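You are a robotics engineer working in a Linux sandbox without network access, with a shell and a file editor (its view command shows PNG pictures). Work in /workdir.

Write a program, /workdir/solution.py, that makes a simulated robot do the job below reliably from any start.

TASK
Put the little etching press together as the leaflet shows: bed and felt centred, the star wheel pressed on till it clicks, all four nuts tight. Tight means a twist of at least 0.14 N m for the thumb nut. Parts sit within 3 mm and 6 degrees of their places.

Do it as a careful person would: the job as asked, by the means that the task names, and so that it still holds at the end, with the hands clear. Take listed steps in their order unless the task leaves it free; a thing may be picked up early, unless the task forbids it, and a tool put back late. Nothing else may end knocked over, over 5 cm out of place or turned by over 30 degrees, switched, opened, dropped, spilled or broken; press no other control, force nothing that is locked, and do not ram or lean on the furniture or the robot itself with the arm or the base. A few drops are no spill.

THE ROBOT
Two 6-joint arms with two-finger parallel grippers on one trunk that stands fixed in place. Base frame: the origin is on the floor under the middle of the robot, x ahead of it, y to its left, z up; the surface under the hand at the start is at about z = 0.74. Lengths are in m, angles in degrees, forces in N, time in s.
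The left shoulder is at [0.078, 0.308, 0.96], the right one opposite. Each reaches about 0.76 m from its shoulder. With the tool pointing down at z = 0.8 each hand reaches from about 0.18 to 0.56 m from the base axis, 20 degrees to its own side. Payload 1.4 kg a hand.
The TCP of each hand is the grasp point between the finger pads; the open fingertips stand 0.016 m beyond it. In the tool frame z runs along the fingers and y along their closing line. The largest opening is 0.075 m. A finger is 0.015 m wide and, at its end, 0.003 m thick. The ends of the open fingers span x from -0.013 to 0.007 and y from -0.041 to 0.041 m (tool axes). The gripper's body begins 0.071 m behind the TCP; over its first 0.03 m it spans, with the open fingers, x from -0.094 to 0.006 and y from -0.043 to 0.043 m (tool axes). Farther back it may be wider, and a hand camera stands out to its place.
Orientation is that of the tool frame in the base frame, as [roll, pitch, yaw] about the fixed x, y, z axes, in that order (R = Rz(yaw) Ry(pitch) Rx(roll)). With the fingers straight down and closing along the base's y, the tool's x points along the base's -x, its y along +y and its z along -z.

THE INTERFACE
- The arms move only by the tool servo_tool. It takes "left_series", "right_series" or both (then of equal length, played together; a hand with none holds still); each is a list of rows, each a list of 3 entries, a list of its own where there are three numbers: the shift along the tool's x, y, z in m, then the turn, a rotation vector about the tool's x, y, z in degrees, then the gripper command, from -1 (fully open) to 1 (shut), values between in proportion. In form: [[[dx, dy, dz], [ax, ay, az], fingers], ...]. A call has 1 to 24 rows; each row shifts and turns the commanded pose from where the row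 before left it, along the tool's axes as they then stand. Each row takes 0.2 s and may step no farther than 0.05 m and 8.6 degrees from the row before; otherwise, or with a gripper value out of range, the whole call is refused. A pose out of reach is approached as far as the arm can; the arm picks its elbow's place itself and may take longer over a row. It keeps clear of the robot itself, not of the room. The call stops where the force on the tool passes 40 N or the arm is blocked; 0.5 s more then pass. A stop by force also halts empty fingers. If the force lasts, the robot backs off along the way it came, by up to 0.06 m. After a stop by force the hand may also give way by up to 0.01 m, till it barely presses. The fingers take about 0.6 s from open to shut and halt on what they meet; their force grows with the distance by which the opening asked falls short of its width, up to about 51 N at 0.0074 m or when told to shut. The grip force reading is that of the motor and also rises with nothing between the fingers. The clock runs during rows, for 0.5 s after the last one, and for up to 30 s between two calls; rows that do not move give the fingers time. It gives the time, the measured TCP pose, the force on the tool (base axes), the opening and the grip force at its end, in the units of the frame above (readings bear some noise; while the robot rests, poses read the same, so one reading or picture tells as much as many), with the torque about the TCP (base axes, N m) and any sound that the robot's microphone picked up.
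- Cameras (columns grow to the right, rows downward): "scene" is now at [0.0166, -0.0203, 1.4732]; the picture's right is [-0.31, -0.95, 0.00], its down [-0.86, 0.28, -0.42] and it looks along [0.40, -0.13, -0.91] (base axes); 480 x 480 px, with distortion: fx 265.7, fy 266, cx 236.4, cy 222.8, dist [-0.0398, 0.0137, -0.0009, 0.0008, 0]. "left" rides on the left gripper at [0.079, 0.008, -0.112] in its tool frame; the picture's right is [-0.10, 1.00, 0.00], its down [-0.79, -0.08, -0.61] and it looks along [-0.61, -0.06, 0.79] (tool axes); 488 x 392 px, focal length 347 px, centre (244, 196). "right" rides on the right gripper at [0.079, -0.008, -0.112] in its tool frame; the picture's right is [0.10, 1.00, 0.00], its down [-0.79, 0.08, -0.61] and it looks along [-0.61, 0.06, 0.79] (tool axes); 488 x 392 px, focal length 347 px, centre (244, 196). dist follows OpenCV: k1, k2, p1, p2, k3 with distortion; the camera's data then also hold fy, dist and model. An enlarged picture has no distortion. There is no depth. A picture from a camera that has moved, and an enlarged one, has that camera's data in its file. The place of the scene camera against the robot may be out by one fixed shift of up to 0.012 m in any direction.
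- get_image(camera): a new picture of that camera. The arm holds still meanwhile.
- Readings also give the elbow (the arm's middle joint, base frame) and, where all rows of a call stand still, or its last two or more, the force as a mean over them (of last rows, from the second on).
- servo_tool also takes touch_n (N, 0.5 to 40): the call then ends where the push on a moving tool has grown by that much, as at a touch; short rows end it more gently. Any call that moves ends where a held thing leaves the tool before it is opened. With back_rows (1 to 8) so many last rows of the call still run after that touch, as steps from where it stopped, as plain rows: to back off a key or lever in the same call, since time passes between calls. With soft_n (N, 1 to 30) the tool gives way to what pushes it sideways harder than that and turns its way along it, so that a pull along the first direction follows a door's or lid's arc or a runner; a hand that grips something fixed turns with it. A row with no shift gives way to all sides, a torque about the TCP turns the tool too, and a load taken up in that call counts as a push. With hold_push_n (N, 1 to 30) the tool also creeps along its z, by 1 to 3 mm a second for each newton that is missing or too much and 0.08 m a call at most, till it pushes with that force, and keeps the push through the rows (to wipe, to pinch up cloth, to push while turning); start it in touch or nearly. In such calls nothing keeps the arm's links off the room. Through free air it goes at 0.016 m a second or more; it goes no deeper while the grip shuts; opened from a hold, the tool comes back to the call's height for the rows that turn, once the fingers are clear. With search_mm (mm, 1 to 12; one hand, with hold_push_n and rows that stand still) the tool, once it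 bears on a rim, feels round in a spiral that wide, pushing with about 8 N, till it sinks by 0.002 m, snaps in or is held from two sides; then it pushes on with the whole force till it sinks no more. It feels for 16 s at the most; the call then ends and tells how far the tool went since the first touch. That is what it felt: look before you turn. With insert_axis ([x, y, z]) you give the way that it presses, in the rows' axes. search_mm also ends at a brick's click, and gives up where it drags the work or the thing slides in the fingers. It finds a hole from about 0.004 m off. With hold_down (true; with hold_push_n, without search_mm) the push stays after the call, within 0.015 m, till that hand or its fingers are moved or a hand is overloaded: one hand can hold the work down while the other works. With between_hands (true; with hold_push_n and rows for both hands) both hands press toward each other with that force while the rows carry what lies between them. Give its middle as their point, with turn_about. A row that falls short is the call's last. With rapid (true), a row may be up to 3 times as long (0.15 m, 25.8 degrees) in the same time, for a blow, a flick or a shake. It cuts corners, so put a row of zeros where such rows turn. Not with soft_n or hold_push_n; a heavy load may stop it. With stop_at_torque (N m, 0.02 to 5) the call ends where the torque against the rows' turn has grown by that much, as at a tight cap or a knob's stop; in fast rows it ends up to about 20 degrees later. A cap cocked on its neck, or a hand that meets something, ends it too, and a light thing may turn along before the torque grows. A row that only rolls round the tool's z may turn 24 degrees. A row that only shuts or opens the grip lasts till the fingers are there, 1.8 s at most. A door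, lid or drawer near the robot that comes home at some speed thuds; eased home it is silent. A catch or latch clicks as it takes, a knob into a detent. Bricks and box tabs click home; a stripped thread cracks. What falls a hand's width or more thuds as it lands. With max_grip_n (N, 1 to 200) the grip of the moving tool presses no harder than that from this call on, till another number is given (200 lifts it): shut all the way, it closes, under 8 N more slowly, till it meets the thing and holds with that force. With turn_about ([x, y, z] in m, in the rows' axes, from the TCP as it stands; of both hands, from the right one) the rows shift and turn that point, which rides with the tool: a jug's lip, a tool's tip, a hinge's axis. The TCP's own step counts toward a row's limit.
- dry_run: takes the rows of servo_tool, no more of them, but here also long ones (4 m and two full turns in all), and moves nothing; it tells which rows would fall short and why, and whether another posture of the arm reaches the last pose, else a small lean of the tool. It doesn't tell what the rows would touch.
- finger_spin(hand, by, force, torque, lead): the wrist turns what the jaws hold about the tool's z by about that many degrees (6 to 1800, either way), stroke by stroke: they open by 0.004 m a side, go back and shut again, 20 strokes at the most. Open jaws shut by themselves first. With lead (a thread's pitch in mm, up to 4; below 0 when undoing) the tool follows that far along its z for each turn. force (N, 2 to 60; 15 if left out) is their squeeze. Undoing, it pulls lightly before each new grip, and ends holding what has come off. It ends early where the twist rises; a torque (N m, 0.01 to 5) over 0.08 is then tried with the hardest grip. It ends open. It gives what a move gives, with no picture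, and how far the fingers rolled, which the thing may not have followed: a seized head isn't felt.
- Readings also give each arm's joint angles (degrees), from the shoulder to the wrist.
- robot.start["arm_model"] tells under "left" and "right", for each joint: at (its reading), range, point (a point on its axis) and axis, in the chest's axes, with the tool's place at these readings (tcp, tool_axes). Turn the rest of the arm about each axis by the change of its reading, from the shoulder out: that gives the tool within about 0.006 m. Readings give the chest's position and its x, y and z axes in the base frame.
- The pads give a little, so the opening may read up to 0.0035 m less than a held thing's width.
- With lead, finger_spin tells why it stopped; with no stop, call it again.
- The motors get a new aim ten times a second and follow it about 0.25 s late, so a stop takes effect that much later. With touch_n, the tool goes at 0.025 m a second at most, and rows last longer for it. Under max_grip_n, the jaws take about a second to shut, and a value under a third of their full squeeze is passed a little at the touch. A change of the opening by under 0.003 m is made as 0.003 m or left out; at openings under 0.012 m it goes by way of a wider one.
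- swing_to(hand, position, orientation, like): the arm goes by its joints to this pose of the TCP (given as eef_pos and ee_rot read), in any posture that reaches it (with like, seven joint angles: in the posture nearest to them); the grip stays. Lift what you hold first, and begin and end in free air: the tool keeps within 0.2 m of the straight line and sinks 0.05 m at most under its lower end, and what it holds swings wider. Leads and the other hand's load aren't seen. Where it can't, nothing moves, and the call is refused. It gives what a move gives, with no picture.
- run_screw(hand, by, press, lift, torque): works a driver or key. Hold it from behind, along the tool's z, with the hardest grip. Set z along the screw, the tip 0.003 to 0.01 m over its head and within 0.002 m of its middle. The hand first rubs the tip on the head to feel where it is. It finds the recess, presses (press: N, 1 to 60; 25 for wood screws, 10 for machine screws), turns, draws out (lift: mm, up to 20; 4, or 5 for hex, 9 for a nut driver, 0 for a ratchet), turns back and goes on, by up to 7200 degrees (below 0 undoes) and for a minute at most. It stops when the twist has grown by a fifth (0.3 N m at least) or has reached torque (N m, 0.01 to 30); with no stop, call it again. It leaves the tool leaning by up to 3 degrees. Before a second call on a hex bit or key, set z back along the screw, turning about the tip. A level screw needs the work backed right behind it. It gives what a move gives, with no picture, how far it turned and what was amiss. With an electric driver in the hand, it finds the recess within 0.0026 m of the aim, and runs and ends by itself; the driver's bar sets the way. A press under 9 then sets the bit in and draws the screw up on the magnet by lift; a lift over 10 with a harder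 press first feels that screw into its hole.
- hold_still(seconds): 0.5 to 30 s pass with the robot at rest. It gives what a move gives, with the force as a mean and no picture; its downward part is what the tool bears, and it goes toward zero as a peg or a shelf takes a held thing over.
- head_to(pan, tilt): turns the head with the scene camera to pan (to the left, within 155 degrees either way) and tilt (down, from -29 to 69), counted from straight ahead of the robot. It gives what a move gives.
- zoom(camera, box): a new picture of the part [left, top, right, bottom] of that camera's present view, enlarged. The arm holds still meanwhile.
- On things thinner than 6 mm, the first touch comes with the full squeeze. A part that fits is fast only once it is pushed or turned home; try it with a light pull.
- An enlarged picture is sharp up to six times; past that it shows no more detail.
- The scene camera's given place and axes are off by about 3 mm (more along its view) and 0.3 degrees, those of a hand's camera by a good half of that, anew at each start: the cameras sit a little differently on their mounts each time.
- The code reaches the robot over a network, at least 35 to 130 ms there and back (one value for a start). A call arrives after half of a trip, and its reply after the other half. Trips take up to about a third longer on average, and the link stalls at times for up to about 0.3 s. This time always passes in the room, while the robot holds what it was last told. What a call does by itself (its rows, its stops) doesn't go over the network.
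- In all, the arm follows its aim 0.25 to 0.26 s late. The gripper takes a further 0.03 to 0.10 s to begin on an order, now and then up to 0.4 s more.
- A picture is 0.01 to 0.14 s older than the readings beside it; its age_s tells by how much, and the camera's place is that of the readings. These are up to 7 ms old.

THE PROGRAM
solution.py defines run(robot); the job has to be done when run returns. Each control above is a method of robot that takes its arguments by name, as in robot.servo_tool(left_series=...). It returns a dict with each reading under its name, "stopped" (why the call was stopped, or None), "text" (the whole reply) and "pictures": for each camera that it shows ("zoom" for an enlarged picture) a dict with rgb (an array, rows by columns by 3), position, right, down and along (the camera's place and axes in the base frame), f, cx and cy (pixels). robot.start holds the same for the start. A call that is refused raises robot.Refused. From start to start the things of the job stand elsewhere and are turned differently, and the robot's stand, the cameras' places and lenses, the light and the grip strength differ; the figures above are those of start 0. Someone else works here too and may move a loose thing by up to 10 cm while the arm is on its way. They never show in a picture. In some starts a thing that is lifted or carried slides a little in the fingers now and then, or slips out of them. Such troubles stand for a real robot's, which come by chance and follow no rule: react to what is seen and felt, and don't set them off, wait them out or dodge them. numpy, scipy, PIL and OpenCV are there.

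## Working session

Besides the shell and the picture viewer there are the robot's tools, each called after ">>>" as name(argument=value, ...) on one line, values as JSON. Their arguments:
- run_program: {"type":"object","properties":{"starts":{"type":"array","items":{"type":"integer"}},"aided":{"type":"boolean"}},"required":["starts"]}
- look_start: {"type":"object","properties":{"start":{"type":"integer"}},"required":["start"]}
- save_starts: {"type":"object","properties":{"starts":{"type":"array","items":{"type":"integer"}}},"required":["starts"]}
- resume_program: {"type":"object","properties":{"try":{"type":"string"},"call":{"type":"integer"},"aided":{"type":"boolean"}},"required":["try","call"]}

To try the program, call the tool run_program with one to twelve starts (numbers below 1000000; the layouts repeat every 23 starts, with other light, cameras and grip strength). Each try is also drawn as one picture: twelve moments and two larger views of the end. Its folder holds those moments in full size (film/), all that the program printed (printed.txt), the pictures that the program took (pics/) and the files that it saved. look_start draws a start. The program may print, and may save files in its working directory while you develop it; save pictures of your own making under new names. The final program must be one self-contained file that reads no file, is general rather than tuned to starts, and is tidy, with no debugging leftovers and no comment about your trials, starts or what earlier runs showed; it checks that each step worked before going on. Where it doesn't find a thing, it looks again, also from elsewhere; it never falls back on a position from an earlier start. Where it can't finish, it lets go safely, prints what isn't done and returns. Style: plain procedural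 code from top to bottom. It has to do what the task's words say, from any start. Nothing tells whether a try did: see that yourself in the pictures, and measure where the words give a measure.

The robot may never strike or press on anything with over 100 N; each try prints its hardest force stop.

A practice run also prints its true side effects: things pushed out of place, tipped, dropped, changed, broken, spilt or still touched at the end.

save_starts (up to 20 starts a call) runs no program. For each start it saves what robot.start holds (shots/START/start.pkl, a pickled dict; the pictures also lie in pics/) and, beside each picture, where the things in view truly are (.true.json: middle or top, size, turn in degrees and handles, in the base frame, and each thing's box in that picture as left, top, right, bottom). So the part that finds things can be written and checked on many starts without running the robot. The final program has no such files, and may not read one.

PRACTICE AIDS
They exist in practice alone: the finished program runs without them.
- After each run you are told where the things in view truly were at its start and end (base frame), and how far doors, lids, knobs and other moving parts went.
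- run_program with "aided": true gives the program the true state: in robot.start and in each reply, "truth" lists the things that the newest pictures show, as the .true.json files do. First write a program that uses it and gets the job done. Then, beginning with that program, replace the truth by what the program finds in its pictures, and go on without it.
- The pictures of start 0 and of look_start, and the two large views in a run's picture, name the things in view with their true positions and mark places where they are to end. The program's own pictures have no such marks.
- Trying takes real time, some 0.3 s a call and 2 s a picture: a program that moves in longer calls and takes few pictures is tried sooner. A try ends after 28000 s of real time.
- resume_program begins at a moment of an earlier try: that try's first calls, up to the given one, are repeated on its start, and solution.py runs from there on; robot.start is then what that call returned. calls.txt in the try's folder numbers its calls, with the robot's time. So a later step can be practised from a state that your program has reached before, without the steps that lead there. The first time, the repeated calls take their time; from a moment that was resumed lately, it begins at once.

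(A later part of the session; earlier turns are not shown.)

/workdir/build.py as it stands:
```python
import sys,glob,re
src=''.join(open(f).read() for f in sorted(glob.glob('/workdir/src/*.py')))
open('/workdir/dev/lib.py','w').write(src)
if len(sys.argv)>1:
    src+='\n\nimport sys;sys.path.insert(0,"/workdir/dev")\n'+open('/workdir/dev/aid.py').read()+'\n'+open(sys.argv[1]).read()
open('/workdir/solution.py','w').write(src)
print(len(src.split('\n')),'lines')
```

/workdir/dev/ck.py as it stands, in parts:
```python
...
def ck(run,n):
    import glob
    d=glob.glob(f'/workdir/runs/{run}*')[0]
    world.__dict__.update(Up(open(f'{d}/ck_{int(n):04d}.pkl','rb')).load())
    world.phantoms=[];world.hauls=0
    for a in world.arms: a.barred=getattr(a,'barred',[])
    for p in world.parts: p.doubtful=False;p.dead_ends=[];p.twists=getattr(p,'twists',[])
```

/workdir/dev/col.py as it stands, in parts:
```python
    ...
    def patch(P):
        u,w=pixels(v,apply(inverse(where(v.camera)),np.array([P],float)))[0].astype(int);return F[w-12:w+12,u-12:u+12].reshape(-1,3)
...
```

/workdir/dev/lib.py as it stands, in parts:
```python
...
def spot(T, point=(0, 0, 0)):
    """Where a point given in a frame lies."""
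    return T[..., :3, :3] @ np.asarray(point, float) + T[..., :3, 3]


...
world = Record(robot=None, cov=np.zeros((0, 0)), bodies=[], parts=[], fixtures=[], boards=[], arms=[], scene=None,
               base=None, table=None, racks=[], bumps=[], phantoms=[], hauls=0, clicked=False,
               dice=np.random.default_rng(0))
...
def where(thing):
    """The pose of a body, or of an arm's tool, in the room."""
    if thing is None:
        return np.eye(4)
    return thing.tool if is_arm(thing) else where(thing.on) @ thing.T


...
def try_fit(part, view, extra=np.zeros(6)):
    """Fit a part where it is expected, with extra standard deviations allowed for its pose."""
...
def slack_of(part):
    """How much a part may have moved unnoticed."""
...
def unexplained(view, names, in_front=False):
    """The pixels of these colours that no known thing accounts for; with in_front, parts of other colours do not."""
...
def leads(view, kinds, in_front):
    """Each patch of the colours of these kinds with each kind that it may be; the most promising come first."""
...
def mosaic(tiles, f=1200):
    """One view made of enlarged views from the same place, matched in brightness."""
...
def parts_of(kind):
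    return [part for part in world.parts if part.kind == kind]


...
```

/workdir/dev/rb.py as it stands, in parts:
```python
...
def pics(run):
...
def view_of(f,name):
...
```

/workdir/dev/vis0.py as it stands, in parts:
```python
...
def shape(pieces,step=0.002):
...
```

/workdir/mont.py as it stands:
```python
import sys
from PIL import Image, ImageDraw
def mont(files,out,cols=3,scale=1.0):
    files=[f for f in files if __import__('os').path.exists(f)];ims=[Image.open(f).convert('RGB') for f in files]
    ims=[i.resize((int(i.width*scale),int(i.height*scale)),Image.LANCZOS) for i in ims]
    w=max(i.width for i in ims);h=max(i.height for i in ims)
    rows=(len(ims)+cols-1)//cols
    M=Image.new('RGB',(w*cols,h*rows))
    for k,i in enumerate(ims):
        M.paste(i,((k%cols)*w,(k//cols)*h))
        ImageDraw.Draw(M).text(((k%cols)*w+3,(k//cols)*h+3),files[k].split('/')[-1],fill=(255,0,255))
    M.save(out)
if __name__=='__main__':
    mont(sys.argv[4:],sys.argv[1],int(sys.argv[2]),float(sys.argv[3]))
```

```bash
cd /workdir; cat src/50* | sed -n '95,262p'
```

```text
def nearby_edges(view, samples, reach):
    """The four strongest edges of the picture along each sample's normal: their offsets and strengths (0 to 1)."""
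    steps = np.arange(-reach - 2, reach + 3, dtype=np.float32)
    profile = 0
    for aside in (-1.5, 0, 1.5):
        start = samples.uv - 0.5 + samples.normals[:, ::-1] * [aside, -aside]
        grid = (start[:, None] + samples.normals[:, None] * steps[:, None]).astype(np.float32)
        profile = profile + cv2.remap(view.smooth, grid, None, cv2.INTER_LINEAR, borderMode=cv2.BORDER_REPLICATE)
    slope = norm(profile[:, 2:] - profile[:, :-2]) / 6
    a, b, c = slope[:, :-2], slope[:, 1:-1], slope[:, 2:]
    peaks = np.where((b > a) & (b >= c), b, 0)
    offsets = (steps[2:-2] + 0.5 * (a - c) / np.minimum(a - 2 * b + c, -1e-6)) * (peaks > 0)
    best = np.argsort(-peaks, axis=1)[:, :4]
    peaks = np.take_along_axis(peaks, best, 1)
    return np.take_along_axis(offsets, best, 1), peaks ** 2 / (peaks ** 2 + 4.0 ** 2)


def likely_shifts(view, samples, reach, count):
    """The shifts (pixels) within reach at which the samples lie best on edges of their own direction."""
    low = (samples.uv.min(0) - reach - 4).clip(0).astype(int) // 2 * 2
    high = np.minimum(samples.uv.max(0) + reach + 4, view.size).astype(int) // 2 * 2
    small = cv2.resize(view.smooth[low[1]:high[1], low[0]:high[0]], None, fx=0.5, fy=0.5, interpolation=cv2.INTER_AREA)
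    gx, gy = cv2.Sobel(small, -1, 1, 0) / 8, cv2.Sobel(small, -1, 0, 1) / 8
    r = int(reach / 2)
    bins = np.round(np.arctan2(samples.normals[:, 1], samples.normals[:, 0]) / np.pi * 8).astype(int) % 8
    cells = np.round((samples.uv - low) / 2 - 0.5).astype(int)
    votes = np.zeros((2 * r + 1, 2 * r + 1), np.float32)
    for b in np.unique(bins):
        c, s = np.cos(b * np.pi / 8), np.sin(b * np.pi / 8)
        head_on, aside = ((gx * c + gy * s) ** 2).sum(2), ((gy * c - gx * s) ** 2).sum(2)
        match = cv2.GaussianBlur((head_on / (head_on + 4 * aside + 25)).astype(np.float32), (0, 0), 1)
        match = cv2.copyMakeBorder(match, r, r + 2, r, r + 2, cv2.BORDER_CONSTANT, value=0.1)
        for (u, v), weight in zip(cells[bins == b], samples.weights[bins == b]):
            votes += weight * match[v:v + 2 * r + 1, u:u + 2 * r + 1]
    peaks = np.argwhere(votes == cv2.dilate(votes, np.ones((5, 5), np.uint8)))
    return (peaks[np.argsort(-votes[tuple(peaks.T)])[:count], ::-1] - r) * 2.0


def settle(shape, T, step, view, C, things, prior, doubt):
    """Refine the nudge that lays a shape on the picture's edges, from about doubt pixels off."""
    stages = [(20, (8, 6, 4, 3)), (10, (3, 2.5, 2, 1.5)), (5, (1.5, 1, 1, 0.8))]
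    for reach, widths in stages[0 if doubt > 3.5 else 1:]:
        samples = edge_samples(shape, nudge(T, step), view, C, things)
        if samples.weights.sum() < 8:
            return NOTHING
        offsets, strengths = nearby_edges(view, samples, reach)
        for width in np.repeat(widths, 2):
            J, uv = edge_slopes(samples, nudge(T, step), view, C)
            misses = offsets - ((uv - samples.uv) * samples.normals).sum(1, keepdims=True)
            shares = strengths * np.exp(-0.5 * (misses / width) ** 2)
            shares /= shares.sum(1, keepdims=True) + 0.15
            information = J.T @ (J * (shares.sum(1) * samples.weights / width ** 2)[:, None])
            pull = J.T @ ((shares * misses).sum(1) * samples.weights / width ** 2) + information @ step
            step = np.linalg.solve(information + prior, pull)
    amount = samples.weights.sum()
    return Record(score=shares.sum(1) @ samples.weights / amount, amount=amount, step=step, information=information,
                  pull=pull, surprise=np.sqrt(step @ prior @ step), T=nudge(T, step))


def fit(shape, T, cov, view, things, tries=3):
    """The best fit of a shape expected at T with the covariance cov; its score runs from 0 to about 0.85."""
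    C = where(view.camera)
    samples = edge_samples(shape, T, view, C, things)
    if samples.weights.sum() < 8:
        return NOTHING
    cov = cov + 1e-4 * np.eye(6)
    prior = np.linalg.inv(cov)
    J = edge_slopes(samples, T, view, C)[0]
    doubt = np.sqrt(np.percentile(((J @ cov) * J).sum(1), 90))
    starts = [np.zeros(6)]
    if doubt > 3.5:
        shifts = likely_shifts(view, samples, min(3 * doubt, 150), tries)
        starts = [np.linalg.solve(J.T @ J / 100 + prior, J.T @ (samples.normals @ s) / 100) for s in shifts]
    fits = [settle(shape, T, step, view, C, things, prior, doubt) for step in starts]
    return max(fits, key=lambda found: found.score and found.score - 0.002 * found.surprise ** 2)


def relative_sway(thing, camera, point):
    return sway(thing, point) - sway(camera, point)


def fit_error(part, view, rough=0.0):
    """The covariance of what even the best fit of a part gets wrong; it is largest along the line of sight."""
    way = spot(where(part), (part.shape.low + part.shape.high) / 2) - spot(where(view.camera))
    blur = 0.08 + 0.0005 * norm(way)
    cov = np.diag(six(blur + 4 * rough, 0.1 + 25 * blur / part.shape.radius + rough) ** 2)
    cov[:3, :3] += np.outer(way, way) * ((0.006 if view.camera.on else 0.025) + 1.2 * blur / part.shape.radius) ** 2
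    return cov


def learn(part, view, found):
    """Update the filter with a fit; say whether the change was small enough to be taken at its word."""
    rough = 0.1 * max(norm(found.step[3:]), norm(found.step[:3]) / 5) * (view.camera.on is not None)
    rough *= rough > 0.2
    damp = np.linalg.inv(np.eye(6) + found.information @ fit_error(part, view, rough))
    absorb(relative_sway(part, view.camera, spot(where(part))), damp @ found.information, damp @ found.pull)
    return not rough


def try_fit(part, view, extra=np.zeros(6)):
    """Fit a part where it is expected, with extra standard deviations allowed for its pose."""
    T = where(part)
    H = relative_sway(part, view.camera, spot(T))
    R = both(where(part.on))
    cov = H @ world.cov @ H.T + R @ spread(part, extra) @ R.T + fit_error(part, view) / 2
    no_spin = np.eye(6) - np.outer(*2 * [np.r_[0 * Z, T[:3, 1]]]) * (part.kind in ROLLERS)
    return fit(part.shape, T, no_spin @ cov @ no_spin, view, screens(part, view))


def mover(part):
    """What has moved if a part is not where it was: the whole press, if the part is held fast in it."""
    return world.base if part.seated and part.kind == 'cheek' else part


def slack_of(part):
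    """How much a part may have moved unnoticed."""
    if part.on is None and part is world.base:
        return six((5, 0.01), (0.01, 4))
    if part.seated and part.kind in ('bridge', 'nut', 'block'):
        return six((0.4, 1.5), 3)
    if part.seated and part.kind in ROLLERS + LAYERS:
        return 1.5 * (ROLLER_PLAY if part.kind in ROLLERS else LAYER_PLAY)
    return six(3, 8) if is_arm(part.on) else six((6, 1.5), (2, 8)) if part.on is None else six(2.5, 4)


def follow_load(part, view, least):
    """See whether a part in the fingers has turned far about their line; if that fits better than least, take it."""
    cov, things = np.diag(six(2, 3) ** 2), screens(part, view)
    poses = part.on.tool @ shift(PINCH) @ turn(Y, np.arange(-63, 64, 6)) @ shift(-PINCH) @ part.T
    best = max((fit(part.shape, T, cov, view, things, 2) for T in poses), key=lambda found: found.score * (found.amount > 60))
    if best.score > least and best.amount > 60:
        restart(part, best.T, six(2, 3), part.on)


def sight(part, view, least=0.5):
    """Fit a part to a view and, if it is there or has moved just a little, learn from it."""
    found = try_fit(part, view)
    in_other_hand = is_arm(part.on) and part.on is not view.camera.on
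    if is_arm(part.on) and not in_other_hand and found.amount > 60 and found.score < least:
        follow_load(part, view, max(0.58, try_fit(part, view, slack_of(part)).score + 0.05))
        found = try_fit(part, view)
    if found.amount > 45 and not in_other_hand and (found.score < 0.74 or found.surprise > 3.5):
        slack = slack_of(mover(part))
        moved = try_fit(part, view, slack)
        better = moved.score > max(least + 0.08, found.score + (0.05 if found.surprise < 3.5 else -0.01))
        better &= moved.surprise < 3.5 or part.kind in LAYERS or not part.seated
        if better and (part.on is not None or part is world.base or colour_share(part, moved.T, view) > 0.35):
            loosen(mover(part), slack)
            found = moved
    part.last = found
    if found.score < least or found.surprise > (6 if found.amount > 45 else 3) or found.amount < 25:
        return False
    for _ in range(2):
        if found.score < least or learn(part, view, found):
            break
        found = try_fit(part, view)
    return True


def look(camera, parts, points=None, margin=8.0):
    """Take an enlarged picture of some parts (or of the points given) and return those that were seen in it."""
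    if points is None:
        points = np.concatenate([apply(where(part), part.shape.corners) for part in parts])
    H = relative_sway(parts[0], camera, points.mean(0))
    view = zoom_on(camera, points, margin + 2 * np.sqrt(np.diag(H @ world.cov @ H.T)[:3].max()))
    world.view = view
    return [part for part in parts if sight(part, view)]
```

```bash
cd /workdir; free -g; nproc; ls runs | cut -c1-3 | uniq -c | tr '\n' ' '; echo; for R in runs/04[012]_* runs/03[789]_*; do echo $R $(stat -c %y $R/ck_* 2>/dev/null | sort | head -1 | cut -c6-19) $(stat -c %y $R/ck_* 2>/dev/null| sort | tail -1 | cut -c12-19) $(tail -1 $R/printed.txt | cut -c1-50); done; df -h /workdir | tail -1
```

```text
               total        used        free      shared  buff/cache   available
Mem:               3           0           3           0           0           3
Swap:              0           0           0
2
      1 002       1 003       1 004       1 005       3 006       2 007       1 008       8 009       2 010       1 011       2 012       1 013       1 014       1 015       1 016       1 017       1 018       1 019       1 020       1 021       1 022       1 023       1 024       1 025       1 026       1 027       1 028       1 029       1 030       3 031       1 032       5 033       8 034       1 035       1 036       6 037       6 038       2 039       6 040       6 042       2 043       6 044       6 900 
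runs/040_start36 12-29 05:17:12 06:17:27 [1388 t2628] cpu 176 rss 503
runs/040_start37 12-29 05:17:07 06:01:07 [1498 t2428] cpu 432 rss 496
runs/040_start43 12-29 05:17:04 05:58:47 [1342 t2399] cpu 319 rss 682
runs/040_start49 12-29 05:16:57 05:49:23 [1348 t1944] cpu 142 rss 506
runs/040_start62 12-29 05:17:06 05:33:09 [489 t823] cpu 113 rss 489
runs/040_start65 12-29 05:16:57 05:41:04 [640 t1298] cpu 236 rss 608
runs/042_start44 12-29 07:47:24 09:04:34 [1601 t3062] cpu 246 rss 497
runs/042_start60 12-29 07:47:07 09:13:36 [1772 t3297] cpu 246 rss 637
runs/042_start66 12-29 07:47:30 09:05:07 [1677 t2997] cpu 262 rss 570
runs/042_start72 12-29 07:47:28 09:02:45 [1568 t2910] cpu 244 rss 568
runs/042_start85 12-29 07:46:57 09:10:57 [1810 t3349] cpu 245 rss 455
runs/042_start88 12-29 07:47:02 09:32:05 [1976 t3512] cpu 229 rss 551
runs/037_start18 12-29 00:41:24 01:51:14 [1517 t2939] cpu 329 rss 484
runs/037_start20 12-29 00:41:32 02:21:03 [3608 t5802] cpu 1056 rss 533
runs/037_start21 12-29 00:41:08 01:06:37 [648 t1162] cpu 251 rss 509
runs/037_start22 12-29 00:41:14 01:47:20 [1508 t2893] cpu 342 rss 530
runs/037_start23 12-29 00:41:35 02:28:11 [2330 t4441] cpu 606 rss 750
runs/037_start30 12-29 00:41:42 01:11:21 [723 t1270] cpu 297 rss 647
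runs/038_start24 12-29 03:05:53 04:46:57 [2467 t4142] cpu 411 rss 535
runs/038_start26 12-29 03:05:53 03:37:26 [1287 t2118] cpu 181 rss 500
runs/038_start33 12-29 03:06:04 04:38:45 [2416 t4179] cpu 338 rss 650
runs/038_start34 12-29 03:05:48 04:16:19 [1815 t3229] cpu 243 rss 536
runs/038_start39 12-29 03:05:47 03:23:30 [584 t1015] cpu 120 rss 500
runs/038_start42 12-29 03:06:06 03:32:24 [793 t1341] cpu 154 rss 599
runs/039_start23 12-29 05:03:04 05:14:05 [365 t670] UNTIL
runs/039_start34 12-29 05:02:57 05:12:31 [326 t563] UNTIL
/dev/vda        252G  6.6G   75G   9% /
```

```bash
cd /workdir; grep -E "^\[(169|17[0-9]|18[0-9]|19[0-9]|26[5-9]|27[0-6]) " runs/044_start32/printed.txt | cut -c1-170; ls runs/044_start32/v_* | tail -8; sed -n '230,379p' src/55*
```

```text
[169 t328]    see scene base True 0.77 n1086 s3.3 [-4.3 -2.2  4.7  0.   0.3 -0.1] 
[169 t328]    see scene cheek True 0.76 n299 s2.1 [-1.7 -0.4  1.1  0.4 -0.1 -0. ] 
[169 t328] measure True cheek miss [-0.4  0.6  0.5  0.2 -0.1 -0.8] in hand  
[169 t328] release 0 [('cheek', array([-0.4,  0.6,  0.5,  0.2, -0.1, -0.8]))] 
[169 t328] checkpoint cheek
[172 t334]    see left cheek False 0.39 n115 s5.3 [10.8 -1.4  3.  -2.8 -0.1  0.3] 
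[173 t334] grip cheek left False cost 3.1 open 37.3 hold [-23.   7. 109. 104. 104. -38.] lean 42 
[173 t334] checkpoint cheek
[179 t342] follow_base False [463.  63. 744.  -0.   0.  16.] 
[179 t342]    see scene bed True 0.84 n114 s1.5 [ 5.4 -1.3 -6.1  0.1 -0.  -0. ] 
[179 t342]    see scene bridge True 0.85 n144 s1.3 [ 2.4  0.5 -2.9  0.2 -0.4  0.1] 
[179 t342]    see scene bridge True 0.85 n150 s1.1 [ 4.1  2.6 -5.6  0.3 -0.3  0.3] 
[179 t342]    see scene guide True 0.81 n60 s0.3 [-0.4 -0.3  0.6 -0.  -0.1  0. ] 
[179 t342]    see scene guide False 0.86 n12 s0.5 [-0.6 -0.7  0.9 -0.  -0.   0.1] 
[179 t342]    see scene drive True 0.75 n166 s2.1 [  8.2  -2.5 -13.   -0.   -0.4  -0.3] 
[179 t342]    see scene block True 0.80 n116 s0.7 [  6.7   5.9 -11.1  -0.   -0.2   0.3] 
[179 t342]    see scene block True 0.77 n116 s1.1 [  6.8   5.1 -10.2   0.2  -0.5   0.2] 
[179 t342]    see scene nut True 0.85 n66 s0.7 [-1.6 -1.3  2.7  0.   0.1  1.3] 
[179 t342]    see scene nut True 0.83 n63 s0.5 [-1.7 -1.4  2.5  0.1  0.  -0.1] 
[179 t342]    see scene nut True 0.84 n67 s0.3 [ 0.3  0.1 -0.8 -0.7 -0.1  0.5] 
[194 t342] follow_base False [463.  63. 744.  -0.   0.  16.] 
[194 t342]    see scene bed True 0.81 n326 s2.2 [ 0.9 -1.1 -0.8 -0.2  0.3 -0.1] 
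[194 t342]    see scene bridge True 0.85 n144 s1.2 [ 3.   1.1 -3.8  0.2 -0.4  0.1] 
[194 t342]    see scene bridge True 0.85 n150 s0.9 [ 4.1  2.8 -5.7  0.3 -0.2  0.1] 
[194 t342]    see scene felt True 0.81 n253 s1.4 [ 3.7 -2.1 -5.  -0.3  0.2 -0.2] 
[194 t342]    see scene guide False 0.87 n9 s0.3 [-0.7 -0.5  1.2  0.   0.   0. ] 
[194 t342]    see scene guide False 0.86 n12 s0.5 [-0.2 -0.4  0.2 -0.  -0.   0.1] 
[194 t342]    see scene drive True 0.77 n165 s1.5 [ 5.9 -2.  -9.7 -0.  -0.2 -0.3] 
[194 t342]    see scene top True 0.76 n135 s2.0 [ 10.5  -5.2 -17.1  -0.   -0.6  -0.4] 
[194 t342]    see scene wheel True 0.70 n253 s1.0 [ 0.3 -0.4 -1.4 -0.1  0.2  0.1] 
[194 t342]    see scene block True 0.80 n116 s0.7 [  6.9   6.1 -11.3   0.2  -0.2   0.1] 
[194 t342]    see scene block True 0.79 n115 s1.3 [  9.    7.  -13.6   0.1  -0.7  -0.2] 
[194 t342]    see scene nut True 0.79 n67 s0.5 [-0.5 -0.5  1.   0.1 -0.   0.7] 
[194 t342]    see scene nut True 0.84 n63 s0.3 [-1.1 -0.8  1.6  0.1  0.  -0.2] 
[194 t342]    see scene nut True 0.83 n66 s0.3 [ 0.5  0.2 -1.  -0.5 -0.   0.3] 
[194 t342]    see scene nut True 0.83 n64 s1.2 [ 0.4 -0.6 -1.7 -0.1 -0.1 -0. ] 
[197 t366]    see left bridge True 0.85 n173 s2.4 [ 0.9  1.3  0.2  0.  -0.7  0. ] 
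[268 t616]    see left cheek False 0.38 n390 s3.8 [ 8.8 -1.7 -1.7  0.2 -0.7 -0.9] 
[269 t616] grip cheek left False cost 2.4 open 37.3 hold [-23.   6. 110. 110. 110. -30.] lean 28 
[269 t616] checkpoint cheek
[275 t624] follow_base False [461.  61. 744.  -0.   0.  15.] 
[275 t624]    see scene bed True 0.83 n327 s1.5 [-6.1  0.5  7.1  0.6  2.8  0.1] 
[275 t624]    see scene bridge True 0.84 n94 s0.9 [  8.4   3.2 -10.8  -0.    0.2   0.1] 
[275 t624]    see scene felt True 0.84 n254 s1.5 [ 1.3 -0.9 -1.8 -0.2  0.2 -0.2] 
[275 t624]    see scene guide False 0.86 n10 s0.5 [-1.1 -0.5  1.3 -0.  -0.   0. ] 
[275 t624]    see scene drive True 0.76 n171 s1.1 [ 4.8 -1.6 -7.6 -0.  -0.2  0. ] 
[275 t624]    see scene top True 0.79 n141 s1.5 [  7.6  -3.9 -12.2  -0.   -0.4  -0. ] 
[275 t624]    see scene wheel True 0.73 n253 s0.8 [-1.1  0.7  1.5 -0.1 -0.  -0.2] 
runs/044_start32/v_0163_left_cheek.jpg
runs/044_start32/v_0164_scene_cheek.jpg
runs/044_start32/v_0168_left_cheek.jpg
runs/044_start32/v_0169_scene_cheek.jpg
runs/044_start32/v_0172_left_cheek.jpg
runs/044_start32/v_0268_left_cheek.jpg
runs/044_start32/v_0304_left_cheek.jpg
runs/044_start32/v_0403_left_cheek.jpg
    """Take a part to lie where it was found."""
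    eye, T = spot(where(view.camera)), found.T
    raised_by = SLEEPER / 2 * (part.kind in RAISED and over_board(T))
    for _ in range(2):
        resting = lying(part.kind, T)[0] if found.flat else grounded(part.shape, T)
        way = spot(T) - eye
        T = shift(way * (resting[2, 3] + raised_by - T[2, 3]) / way[2]) @ T
    restart(part, T, six(2, 1.5))
    part.found, part.sought, part.doubtful = True, False, found.quality < 0.78
    again = try_fit(part, view)
    restart(part, T, six((30, 0.3 + raised_by if found.flat else 3), 10))
    if again.score:
        learn(part, view, again)
    resting, tilt = lying(part.kind, part.T)
    if found.flat and tilt < 8:
        assume(part, resting, six(1e3, (0.05 if part is world.base else 0.3, 1e3)))


def unexplained(view, names, in_front=False):
    """The pixels of these colours that no known thing accounts for; with in_front, parts of other colours do not."""
    mask = tinted(view, names)
    known = [(part.shape.solids, where(part)) for part in world.parts
             if part.found and not (in_front and set(names.split()).isdisjoint(LOOKS[part.kind].split()))]
    for solids, T in known + [([thing.footprint], np.eye(4)) for thing in world.fixtures]:
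        if (apply(inverse(where(view.camera)) @ T, np.concatenate(solids))[:, 2] > 10).all():
            mask &= 1 - cv2.dilate(silhouette(solids, T, view), np.ones((3, 3), np.uint8))
    return mask


def leads(view, kinds, in_front):
    """Each patch of the colours of these kinds with each kind that it may be; the most promising come first."""
    mask = unexplained(view, LOOKS[kinds[0]], in_front)
    result = []
    for corner, size, patch in blobs(opened(cv2.morphologyEx(mask, cv2.MORPH_CLOSE, np.ones((3, 3))), 3), 60):
        place = on_plane(view, corner + size / 2, TABLE + 10)[0]
        per_mm = view.f / norm(place - spot(where(view.camera)))
        at_hand = inside_table(place) > -12 and norm((np.abs(place) - SHOULDER)[:2]) < 760 and per_mm > 0.7
        for kind in kinds:
            extent = np.sort(SHAPES[kind].high - SHAPES[kind].low) * per_mm
            big_enough = patch.sum() > (0.08 if kind == 'wheel' else 0.2) * extent[1:].prod()
            if big_enough and size.max() < extent[2] * 3 + 60 * per_mm and at_hand:
                rating, poses = guesses(kind, rests(kind), view, mask, corner, size)
                result.append(Record(kind=kind, patch=(view, mask, corner, size), rating=rating, poses=poses, quality=0))
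    return sorted(result, key=lambda lead: -lead.rating)


def follow_up(found, wanted, view):
    """Fit parts to the leads, first as they usually lie and then, while too few fit well, in any way at all."""
    examples = {part.kind: part for part in wanted}

    def short_of(kind, least=0.72):
        return sum(lead.quality > least and lead.kind == kind for lead in found) < sum(part.kind == kind for part in wanted)

    def take_up(lead, poses, most):
        best = identify(examples[lead.kind], view, poses, most)
        if best.quality > lead.quality:
            lead.quality, lead.fit = best.quality, best

    for lead in found:
        if len(examples) > 1 or short_of(lead.kind):
            take_up(lead, lead.poses, 8 if SHAPES[lead.kind].radius < 45 else 3)
    unclear = [lead for lead in found if lead.kind != 'base' and lead.rating > 0.25 and
               not any(rival.quality > 0.72 and rival.patch[2] is lead.patch[2] for rival in found)]
    for lead in unclear[:4]:
        if short_of(lead.kind, 0.64 if lead.kind in ('wheel', 'drive', 'top') else 0.72):
            take_up(lead, guesses(lead.kind, any_way(lead.kind), *lead.patch)[1], 12)


def search(view, parts, least=0.58, in_front=False):
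    """Find as many as possible of these parts in a view."""
    for colours in dict.fromkeys(LOOKS.values()):
        wanted = [part for part in parts if not part.found and LOOKS[part.kind] == colours]
        while wanted:
            found = leads(view, list({part.kind: None for part in wanted}), in_front)
            follow_up(found, wanted, view)
            for lead in sorted(found, key=lambda lead: -lead.quality):
                free = [part for part in wanted if part.kind == lead.kind and not part.found]
                if free and lead.quality > least and not any(
                        part.found and norm(spot(where(part)) - spot(lead.fit.T)) < 14 for part in wanted):
                    register(free[0], view, lead.fit)
            wanted = [part for part in wanted if not part.found] if any(part.found for part in wanted) else []


def mosaic(tiles, f=1200):
    """One view made of enlarged views from the same place, matched in brightness."""
    spans = np.array([[-tile.centre * f / tile.f, (tile.size - tile.centre) * f / tile.f] for tile in tiles])
    low = np.floor(spans[:, 0].min(0))
    rgb = np.zeros((*np.ceil(spans[:, 1].max(0) - low).astype(int)[::-1], 3), np.uint8)
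    for tile, (a, b) in zip(tiles, spans - low):
        i, j = np.ceil(a + 2).astype(int), np.floor(b - 2).astype(int)
        M = np.c_[np.eye(2) * f / tile.f, a - i + 0.5 * f / tile.f - 0.5]
        new = cv2.warpAffine(tile.rgb, M, tuple((j - i).tolist()), flags=cv2.INTER_CUBIC).astype(np.float32)
        old = rgb[i[1]:j[1], i[0]:j[0]]
        shared = (old.min(2) > 20) & (old.max(2) < 240) & (new.max(2) < 240)
        gain = np.median(old[shared] / np.maximum(new[shared], 1)) if shared.sum() > 200 else 1
        old[:] = (new * gain).clip(0, 255)
    return make_view(tiles[0].camera, rgb, f, -low)


def panorama(points):
    """A sharp view from the head of all the area that the points span."""
    camera = world.scene
    uv = plain_pixels(camera, points).clip(0, camera.size - 1)
    cells = np.unique(((uv - uv.min(0)) // 88).astype(int), axis=0) * 88 + uv.min(0)
    cells = cells[np.argsort(norm(cells + 44 - uv.mean(0)))]
    return mosaic([zoom(camera, corner - 4, corner + 92) for corner in cells])


def hull_on_plane(view, patch, height):
    contours = cv2.findContours(patch.astype(np.uint8), cv2.RETR_EXTERNAL, cv2.CHAIN_APPROX_SIMPLE)[0]
    corners = cv2.approxPolyDP(cv2.convexHull(np.concatenate(contours)), 1.5, True)[:, 0] + 0.5
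    return on_plane(view, corners, height)


def opened(mask, size):
    return cv2.morphologyEx(mask, cv2.MORPH_OPEN, np.ones((size, size), np.uint8))


def map_table(view):
    """Find the table's rim and the boards on it."""
    top = sum(patch for _, _, patch in blobs(opened(tinted(view, 'green'), 7), 30000))
    world.rim = hull_on_plane(view, top, TABLE)
    world.table = ConvexHull(world.rim[:, :2]).equations
    world.boards = []
    for _, _, patch in blobs(opened(tinted(view, 'wood'), 7), 20000):
        centre, sides, yaw = cv2.minAreaRect(hull_on_plane(view, patch, TABLE + BOARD)[:, :2].astype(np.float32))
        if inside_table(np.array(centre)) > min(sides) / 2 > 40:
            T, tries = shift([*centre, TABLE]) @ turn(Z, yaw), []
            for a, b in np.round(np.array(sides) / 10) * 5 + list(itertools.product((0, -5, 5), repeat=2)):
                shape = make_shape([box(-a, a, -b, b, 0, BOARD)], 4)
                found = fit(shape, T, np.diag(six((4, 1), (0.05, 1)) ** 2), view, screens(None, view))
                tries.append((found.score, Record(shape=shape, T=found.T if found.score > 0.35 else T, on=None)))
            board = max(tries, key=lambda pair: pair[0])[1]
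            board.T = shift([*spot(board.T)[:2], TABLE]) @ turn(Z, np.arctan2(board.T[1, 0], board.T[0, 0]) / RAD)
            world.boards.append(board)


def map_clutter(view, names, least):
    """Take all large things of these colours that stand on the table, and are no parts, as obstacles."""
    mask = unexplained(view, names) & cv2.erode(silhouette([world.rim], np.eye(4), view), np.ones((21, 21)))
    for shape, T, _ in screens(None, view)[-8:]:
        mask &= 1 - cv2.dilate(silhouette(shape.solids, T, view), np.ones((41, 41)))
    for board in world.boards:
        mask &= 1 - silhouette(board.shape.solids, where(board), view)
    for _, _, patch in blobs(opened(cv2.morphologyEx(mask, cv2.MORPH_CLOSE, np.ones((5, 5))), 11), 4000):
        rim = hull_on_plane(view, patch, TABLE)
        area = cv2.contourArea(rim[:, :2].astype(np.float32))
        if area > least and inside_table(rim).max() > 80:
            shape = make_shape([prism(rim[:, :2], TABLE, TABLE + min(0.004 * area, 280))], 50)
            world.fixtures.append(Record(shape=shape, T=np.eye(4), on=None, found=True, footprint=rim))
```

```bash
cd /workdir; R=runs/044_start32; python3 mont.py /tmp/a.png 3 1 $R/v_0116_left_cheek.jpg $R/v_0172_left_cheek.jpg $R/v_0268_left_cheek.jpg $R/v_0304_left_cheek.jpg $R/v_0403_left_cheek.jpg $(ls $R/pics/*scene*.png | head -1) 2>&1 | tail -1; ls $R/v_01[12]*; grep -E "register" $R/printed.txt | cut -c1-150 | grep -E "cheek|base"; sed -n '135,229p' src/55*
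```

```text
runs/044_start32/v_0113_right_base.jpg
runs/044_start32/v_0114_scene_base.jpg
runs/044_start32/v_0119_left_cheek.jpg
runs/044_start32/v_0122_left_cheek.jpg
runs/044_start32/v_0127_left_cheek.jpg
[18 t4] register base q0.77 [543.  24. 744.   0.  -0. -91.] 
[18 t4] register cheek q0.85 [644. 363. 749.  -0.  -0.  90.] 
[18 t4] register cheek q0.84 [643. 254. 749.  -0.  -0.  90.] 
[425 t986] register cheek q0.63 [ 744. -524.  806.  -16. -112.   52.] 
[444 t986] register cheek q0.63 [ 745. -525.  804.  -16. -112.   52.] 
[463 t986] register cheek q0.60 [ 744. -521.  809.  -14. -116.   54.] 
[482 t986] register cheek q0.59 [ 738. -522.  809.  -14. -116.   54.] 
[501 t986] register cheek q0.59 [ 742. -522.  808.  -14. -116.   54.] 
[520 t986] register cheek q0.63 [ 746. -525.  804.  -16. -112.   52.] 
    uv = pixels(view, apply(inverse(where(view.camera)) @ poses, shape.corners))
    half = np.abs(uv - corner - size / 2).max() + 6
    scale = min(1.0, 36 / half)
    low, span = corner + size / 2 - half, np.full(2, int(2 * half * scale))
    pad = np.ceil(np.maximum(size - 0.7 * np.ptp(uv, axis=1).min(0), 12) * scale / 2).astype(int)
    cut = cv2.warpAffine(cv2.blur(mask.astype(np.float32), (int(1 / scale) | 1,) * 2),
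                         np.c_[np.eye(2) * scale, pad - (low - 0.5) * scale - 0.5], tuple((span + 2 * pad).tolist()))
    chosen = []
    for group in poses.reshape(len(ways), -1, 4, 4):
        rated = []
        for T in group:
            inside = silhouette(shape.solids, T, view, low, span, scale).astype(np.float32)
            band = cv2.dilate(inside, np.ones((5, 5))) - inside
            match = cv2.matchTemplate(cut, inside / (inside.sum() + 1) - 0.8 * band / (band.sum() + 1), cv2.TM_CCORR)
            _, rating, _, at = cv2.minMaxLoc(match)
            there = on_plane(view, corner + size / 2 + (at - pad) / scale, spot(T, middle)[2])[0]
            rated.append((rating, shift(there - spot(T, middle)) @ T))
        kept = []
        for rating, T in sorted(rated, key=lambda pair: -pair[0])[:16]:
            if len(kept) < 3 and not any(alike(kind, T, B, 6, 14) for _, B in kept):
                kept.append((rating, grounded(shape, T)))
        chosen += kept
    chosen.sort(key=lambda pair: -pair[0])
    return chosen[0][0], [T for rating, T in chosen if rating > max(0.3, chosen[0][0] - 0.2)]


def twins(kind, A, B):
    """The poses that look the same as A; round parts are spun to come as near as they can to B."""
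    if kind in ROLLERS + ('nut',):
        flips = np.array([A] if kind in ('drive', 'nut') else [A, A @ turn(Z, 180)])
        spins = flips[:, None] @ (turn(Z, np.arange(0, 360, 30)) if kind == 'nut' else turn(Y, np.arange(0, 360, 2)))
        fits = (spins[..., :3, :3] * B[:3, :3]).sum((-1, -2))
        return spins[np.arange(len(flips)), fits.argmax(1)]
    turns = turn(Z, [0, 90, 180, 270] if kind == 'wheel' else [0, 180])
    if kind in ('bed', 'felt', 'bridge'):
        turns = np.concatenate([turns, turns @ turn(X, 180)])
    return A @ turns


def nearest_twin(kind, A, B):
    options = twins(kind, A, B)
    return options[(options[:, :3, :3] * B[:3, :3]).sum((1, 2)).argmax()]


def alike(kind, A, B, mm, degrees):
    miss = between(nearest_twin(kind, A, B), B)
    return norm(miss[:3]) < mm and norm(miss[3:]) < degrees


def colour_share(part, T, view):
    """How much of the visible outline of a part at T has the part's colours."""
    uv = pixels(view, apply(inverse(where(view.camera)) @ T, part.shape.corners))
    low, high = uv.min(0).clip(0, view.size - 1).astype(int), uv.max(0).clip(1, view.size).astype(int)
    size = np.maximum(high - low, 1)
    inside = silhouette(part.shape.solids, T, view, low, size)
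    for shape, B, _ in screens(part, view)[len(world.boards):]:
        if not in_sight(apply(T, part.shape.probes), spot(where(view.camera)), [(shape, B, 1.0)]).all():
            inside &= 1 - silhouette(shape.solids, B, view, low, size)
    mask = tinted(view, LOOKS[part.kind])[low[1]:low[1] + size[1], low[0]:low[0] + size[0]]
    return (mask & inside).sum() / (inside.sum() + 1)


def lying(kind, T):
    """The nearest pose in which a part lies flat, and how many degrees that is away."""
    if kind in ROLLERS and abs(T[2, 1]) < 0.7:
        ups = [T[:3, :3].T @ unit(Z - T[:3, 1] * T[2, 1])]
    else:
        ups = [A[:3, :3].T @ Z for rest in rests(kind) for A in twins(kind, rest, T)]
    tilt = min((swing(T[:3, :3] @ up, Z) for up in ups), key=norm)
    return grounded(SHAPES[kind], nudge(T, np.r_[0, 0, 0, tilt])), norm(tilt)


def identify(part, view, poses, most):
    """The best fit of a part from these poses; it lies flat unless a tilt fits clearly better."""
    best = Record(quality=0.0)
    things = screens(part, view)
    for flat in (True, False):
        for T in [T for T in poses if not flat or lying(part.kind, T)[1] < 1][:most]:
            raised_by = SLEEPER / 2 * (part.kind in RAISED and over_board(T))
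            depth = np.r_[unit(spot(T) - spot(where(view.camera))), 0, 0, 0]
            H = depth @ sway(view.camera, spot(T))
            sigmas = six((2, 1 + raised_by), (0.5, 5)) if flat else six((2, 3), (12, 6))
            cov = np.outer(depth, depth) * (H @ world.cov @ H) + np.diag(sigmas ** 2)
            found = fit(part.shape, shift(raised_by * Z) @ T, cov, view, things, 2)
            if found.score and found.score > best.quality:
                share = min(1, colour_share(part, found.T, view) / 0.8)
                found.quality, found.flat = (found.score - 0.04 * (not flat)) * np.sqrt(share), flat
                found.quality -= sum(0.05 for place in world.phantoms if norm(place - spot(found.T)) < 15)
                best = max(best, found, key=lambda f: f.quality)
        if best.quality > 0.76:
            break
    return best


def register(part, view, found):
```

```bash
cd /workdir; R=runs/044_start32; python3 mont.py /tmp/a.png 3 1 $R/v_0119_left_cheek.jpg $R/v_0172_left_cheek.jpg $R/v_0268_left_cheek.jpg $R/v_0304_left_cheek.jpg $R/v_0403_left_cheek.jpg $R/film/$(ls $R/film | sed -n 4p) 2>&1 | tail -1; grep -E "^\[1(1[4-9]|2[0-9]) " $R/printed.txt | cut -c1-140 | head -24
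```

```text
[114 t236]    see scene base True 0.76 n814 s1.6 [-3.9 -7.4  4.3  0.   0.1  0.6] 
[114 t236] haul miss [ 8.9  7.2 -0.1  0.  -0.  -1. ] 
[114 t236] better_stances [] 
[119 t256]    see left cheek True 0.83 n343 s2.6 [-0.4 -6.6 -0.  -0.3  0.7 -0.8] 
[120 t257]    slide left miss [-2.8 -0.2 -0.2  0.1  0.8 -0.2] F [-8.  -1.1 -0.6]
[121 t259] arrive [ 1.  -1.   1.  -0.  -0.2 -0.2] 
[122 t259]    see left cheek True 0.83 n371 s3.2 [-0.   3.9  0.4  0.2 -0.   0.4] 
[123 t261] arrive [ 0.4  0.5  0.1 -0.3 -0.1 -0. ] 
[124 t264]    slide left miss [-0.2 -0.5 -1.  -0.2  0.2 -0.1] F [ 0.3 -0.1  1.4]
[125 t265] grip cheek left True cost 2.7 open 32.2 hold [-23.   7. 109. 104. 104. -38.] lean 40 
[126 t266]    slide left miss [ 4.  -0.  13.8  0.2 -1.8 -0.1] F [ 0.1 -0.1 -4.1]
[127 t266]    see left cheek True 0.81 n409 s0.6 [ 1.  -0.7 -0.4 -0.2 -0.7 -0.1] 
```

View /tmp/a.png

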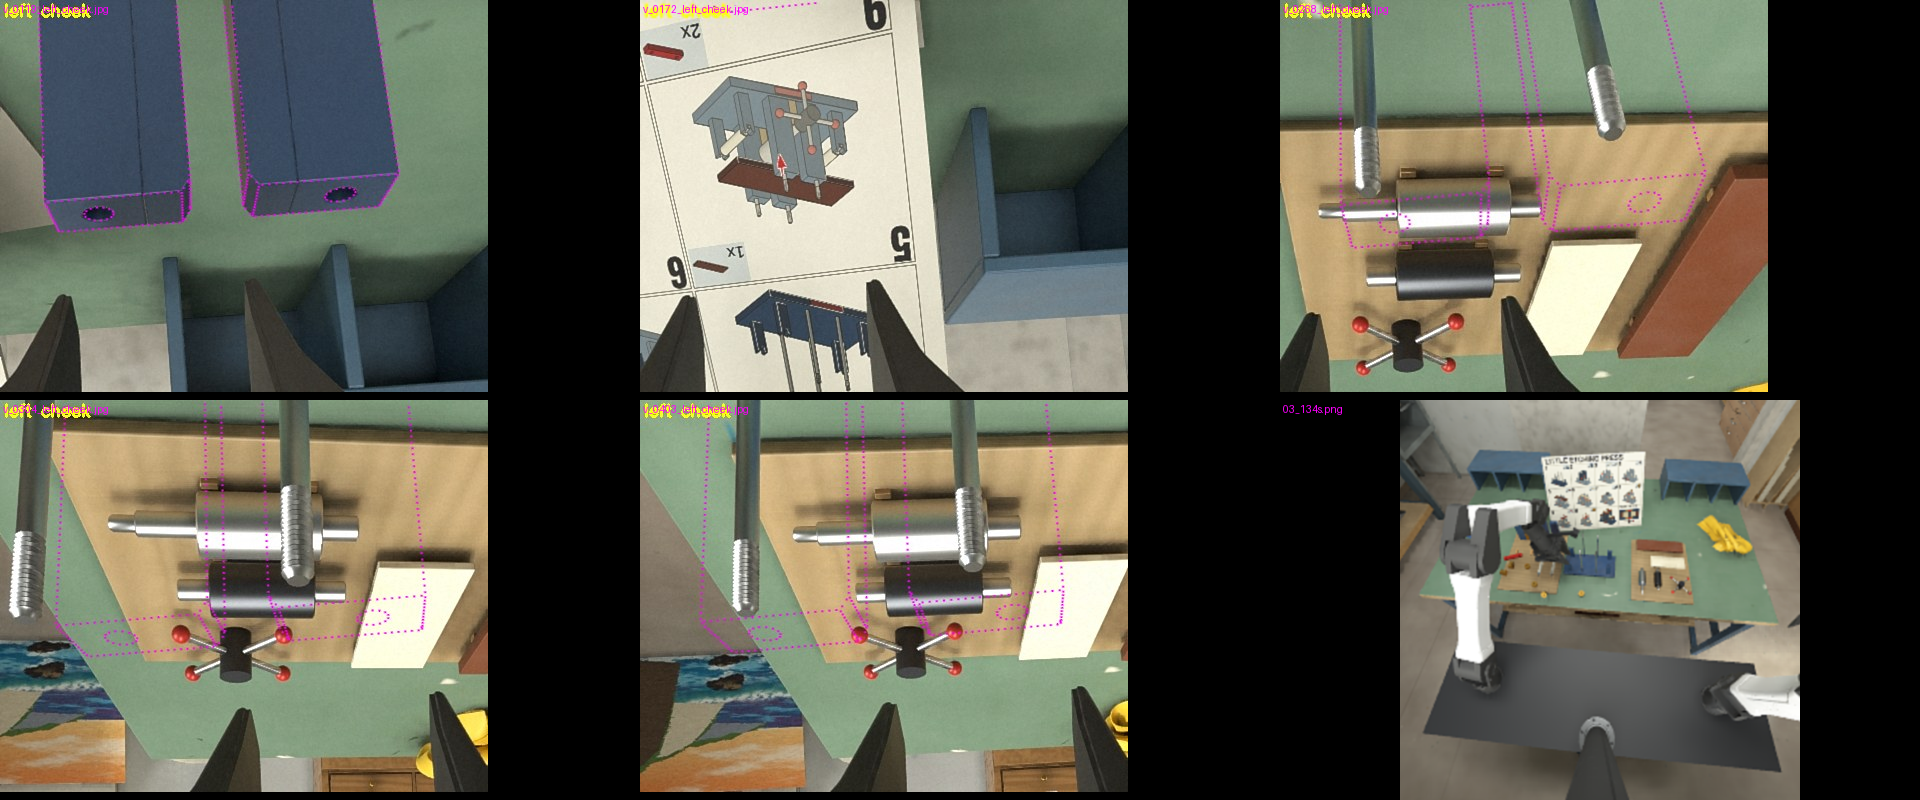

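```bash
cd /workdir; cat dev/rb.py dev/ck.py; sed -n '168,182p' runs/044_start32/calls.txt; R=runs/044_start32; ls $R/pics | sed -n '1,400p' | grep -E "^(17[2-9]|00[0-9])" | tr '\n' ' '; sed -n '1,94p' src/50*
```

```text
import sys,re,glob,json,copy
from ck import *
def pics(run):
    d=glob.glob(f'/workdir/runs/{run}*')[0]
    zs=[int(l.split()[0]) for l in open(d+'/calls.txt') if l.split()[-1]=='zoom']
    fs=sorted(glob.glob(d+'/pics/*_zoom.json'),key=lambda f:int(f.split('/')[-1].split('_')[0]))
    assert len(zs)==len(fs),(len(zs),len(fs))
    cam={}
    for l in open(d+'/printed.txt'):
        m=re.match(r'\[(\d+) t\d+\]\s+see (\w+) (\w+)',l)
        if m: cam.setdefault(int(m.group(1)),[m.group(2)]).append(m.group(3))
    return d,dict(zip(zs,fs)),cam
def view_of(f,name):
    p=json.load(open(f));p['rgb']=cv2.imread(f[:-4]+'png')[...,::-1].copy()
    camera=world.scene if name=='scene' else [a for a in world.arms if a.name==name][0].camera
    if camera.on is not None:
        for a in world.arms:
            if a is not camera.on: note_joints(a,solve(a,shift([200,500*a.side,1010])@pointing(40*a.side,10)))
        note_joints(camera.on,solve(camera.on,camera_reading(p)@inverse(camera.given)))
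    else:
        for a in world.arms: note_joints(a,solve(a,shift([200,500*a.side,1010])@pointing(40*a.side,10)))
    return make_view(camera,p['rgb'],p['f'],(p['cx'],p['cy']))
if __name__=='__main__':
  for run in sys.argv[1:]:
    d,fs,cam=pics(run);print('==',run)
    cen=[int(l[1:].split()[0]) for l in open(d+'/printed.txt') if ' centre [' in l or "release 0 [('felt" in l]
    cks=sorted(int(f[-8:-4]) for f in glob.glob(d+'/ck_*.pkl'));ims=[]
    for n,(name,*kinds) in sorted(cam.items()):
        if n<cks[0] or 'felt' not in kinds or 'base' not in kinds or n not in fs: continue
        if not any(-9<n-k<=0 for k in cen): continue
        c=max(k for k in cks if k<n)
        ck(run,c)
        if not all(parts_of(k)[0].seated for k in LAYERS):
            c=min(k for k in cks if k>=n);ck(run,c)
            if c-n>8 or not all(parts_of(k)[0].seated for k in LAYERS): continue
        v=view_of(fs[n],name)
        for p in [world.base]+parts_of('cheek'): sight(p,v)
        s=f'{n} {name:5s} base {world.base.last.score:.2f}/{world.base.last.amount:.0f}'
        for k in LAYERS:
            p=parts_of(k)[0];restart(p,where(world.base)@SEATS[k][0],np.array([4,1.2,.1,.1,.1,.8]),world.base)
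        for k in ('felt','bed'):
            p=parts_of(k)[0];ok=sight(p,v);f=p.last
            s+=f' | {k} {ok:d} {f.score:.2f}/{f.amount:.0f} {between(SEATS[k][0],p.T).round(1)[[0,1,2,5]]} sd {np.sqrt(world.cov[p.slot,p.slot][0,0]):.1f}'
        print(s)
from off import *
def ck(run,n):
    import glob
    d=glob.glob(f'/workdir/runs/{run}*')[0]
    world.__dict__.update(Up(open(f'{d}/ck_{int(n):04d}.pkl','rb')).load())
    world.phantoms=[];world.hauls=0
    for a in world.arms: a.barred=getattr(a,'barred',[])
    for p in world.parts: p.doubtful=False;p.dead_ends=[];p.twists=getattr(p,'twists',[])
168 327.7 s zoom
169 327.9 s zoom
170 329.3 s servo_tool
171 333.7 s servo_tool
172 333.8 s zoom
173 333.9 s zoom
174 339.4 s servo_tool
175 342.1 s servo_tool
176 342.2 s zoom
177 342.2 s zoom
178 342.3 s zoom
179 342.3 s zoom
180 347.9 s zoom
181 347.9 s zoom
182 348.0 s zoom
000_left.json 000_left.png 000_right.json 000_right.png 000_scene.json 000_scene.png 003_zoom.json 003_zoom.png 004_zoom.json 004_zoom.png 005_zoom.json 005_zoom.png 006_zoom.json 006_zoom.png 007_zoom.json 007_zoom.png 008_zoom.json 008_zoom.png 009_zoom.json 009_zoom.png 174_zoom.json 174_zoom.png 178_zoom.json 178_zoom.png 

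# ---------------------------------------------------------------- fitting models to pictures

NOTHING = Record(score=0.0, amount=0.0, surprise=0.0)
ROLLER_PLAY = np.array([0.4, 1, 0.5, 0.3, 0.3, 0.35])
LAYER_PLAY = np.array([3, 1, 0.2, 0.2, 0.12, 0.7])


def pixels(view, points):
    """Where points given in the camera's frame lie in a view."""
    return points[..., :2] / np.maximum(points[..., 2:], 1) * view.f + view.centre


def make_view(camera, rgb, f, centre):
    return Record(camera=camera, rgb=rgb, f=f, centre=np.array(centre), size=np.array(rgb.shape[1::-1]),
                  smooth=cv2.GaussianBlur(rgb.astype(np.float32), (0, 0), 0.8))


def zoom(camera, low, high, most=6):
    """An enlarged view of at least this box of the camera's picture."""
    share = np.clip(((high - low) / camera.size).max(), 1 / most, 1)
    half = camera.size * share / 2
    middle = np.clip((low + high) / 2, half, camera.size - half)
    box_ = np.r_[middle - half, middle + half].clip(0, np.tile(camera.size, 2))
    picture = world.robot.zoom(camera=camera.name, box=box_.tolist())['pictures']['zoom']
    if camera.on is not None:
        note_joints(camera.on, solve(camera.on, camera_reading(picture) @ inverse(camera.given)))
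    return make_view(camera, picture['rgb'], picture['f'], (picture['cx'], picture['cy']))


def plain_pixels(camera, points):
    """Where points of the room lie in a camera's own picture, with the lens's distortion."""
    seen = apply(inverse(where(camera)), points)
    flat = (seen[:, :2] / np.maximum(seen[:, 2:], 1)).clip(-1.2, 1.2)
    r2 = (flat ** 2).sum(1, keepdims=True)
    return flat * (1 + camera.barrel[0] * r2 + camera.barrel[1] * r2 ** 2) * camera.f + camera.centre


def zoom_on(camera, points, margin=8.0):
    """An enlarged view of points of the room, with a margin in mm around them."""
    uv = plain_pixels(camera, points)
    pad = margin * camera.f / norm(points - spot(where(camera))).min()
    return zoom(camera, (uv.min(0) - pad).clip(0, camera.size), (uv.max(0) + pad).clip(0, camera.size),
                6 if camera.on is None else 4)


def screens(part, view):
    """All that may hide a part from a camera: shapes, their poses and how much to shrink them by."""
    things = [(board.shape, where(board), 2.5) for board in world.boards]
    things += [(body.shape, where(body), 0.12) for body in world.parts if body is not part and body.found]
    things += [(gripper_shape(round(arm.opening), arm is not view.camera.on), arm.tool, -0.6) for arm in world.arms]
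    return things + [(limb, T, 0) for arm in world.arms for limb, T in limbs(arm, true_joints(arm))]


def in_sight(points, eye, things):
    """Which points of the room none of the things hides from eye."""
    clear = np.ones(len(points), bool)
    if not len(points):
        return clear
    middle = points.mean(0)
    spread, way = norm(points - middle).max(), unit(middle - eye)
    for shape, T, slack in things:
        centre = spot(T, (shape.low + shape.high) / 2) - eye
        off = norm(centre - way * np.clip(centre @ way, 0, norm(middle - eye)))
        if off < spread + norm(shape.high - shape.low) / 2 and clear.any():
            back = inverse(T)
            clear[clear] = ~hidden(shape, apply(back, points[clear]), spot(back, eye), slack)
    return clear


def edge_samples(shape, T, view, C, things):
    """The visible edge points of a shape at T from a camera at C, with their pixels, normals and weights."""
    eye = spot(inverse(T), spot(C))
    points, tangents = outline(shape, eye)
    M = inverse(C) @ T
    seen = apply(M, points)
    uv = pixels(view, seen)
    keep = np.flatnonzero((seen[:, 2] > 20) & ((uv > 3) & (uv < view.size - 4)).all(1))
    keep = keep[~hidden(shape, points[keep], eye)]
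    keep = keep[in_sight(apply(T, points[keep]), spot(C), things)]
    way = (pixels(view, apply(M, points[keep] + 0.1 * tangents[keep])) - uv[keep]) * 10
    return Record(points=points[keep], uv=uv[keep], normals=unit(way)[:, ::-1] * [-1, 1],
                  weights=np.minimum(1, norm(way) * shape.step / 3))


def edge_slopes(samples, T, view, C):
    """How far each sample moves along its normal for a nudge of the shape."""
    room = apply(T, samples.points)
    seen = apply(inverse(C), room)
    slope = np.c_[samples.normals, -(samples.normals * seen[:, :2]).sum(1) / seen[:, 2]] * view.f / seen[:, 2:]
    slope = slope @ C[:3, :3].T
    return np.c_[slope, np.cross(room - spot(T), slope) * RAD], pixels(view, seen)
```

```bash
cd /workdir; python3 build.py dev/x_go.py >/dev/null; cat > dev/t32.py <<'E'
from rb import *
d,fs,cam=pics('044_start32')
ck('044_start32',173)
for p in parts_of('cheek'): print(p.found,p.seated,spot(where(p)).round())
v=mosaic([view_of(fs[n],'scene') for n in range(176,180)])
cv2.imwrite('/tmp/m1.png',v.rgb[...,::-1])
p=[p for p in parts_of('cheek') if not p.seated][0]
print(try_fit(p,v,slack_of(p)).score)
for l in leads(v,['cheek'],False): print(l.rating,l.patch[3:],[spot(T).round() for T in l.poses[:3]])
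m=unexplained(v,'blue');cv2.imwrite('/tmp/m2.png',m*255)
for f in world.fixtures: print(f.footprint.round()[:,:2].tolist(),f.shape.high[2])
E
cd dev; python3 t32.py; cd ..; python3 mont.py /tmp/a.png 2 0.9 /tmp/m1.png /tmp/m2.png
```

```text
True True [453. 100. 756.]
False False [673. 243. 749.]Traceback (most recent call last):
  File "/workdir/dev/t32.py", line 5, in <module>
    v=mosaic([view_of(fs[n],'scene') for n in range(176,180)])
  File "/workdir/dev/off.py", line 18, in mosaic
    spans=np.array([[(np.array(c)-[t['cx'],t['cy']])/t['f']*f for c in ([0,0],t['rgb'].shape[1::-1])] for t in tiles])
                                                                              ~^^^^^^^
TypeError: 'Record' object is not subscriptable
Traceback (most recent call last):
  File "/workdir/mont.py", line 14, in <module>
    mont(sys.argv[4:],sys.argv[1],int(sys.argv[2]),float(sys.argv[3]))
    ~~~~^^^^^^^^^^^^^^^^^^^^^^^^^^^^^^^^^^^^^^^^^^^^^^^^^^^^^^^^^^^^^^
  File "/workdir/mont.py", line 6, in mont
    w=max(i.width for i in ims);h=max(i.height for i in ims)
ValueError: max() iterable argument is empty
```

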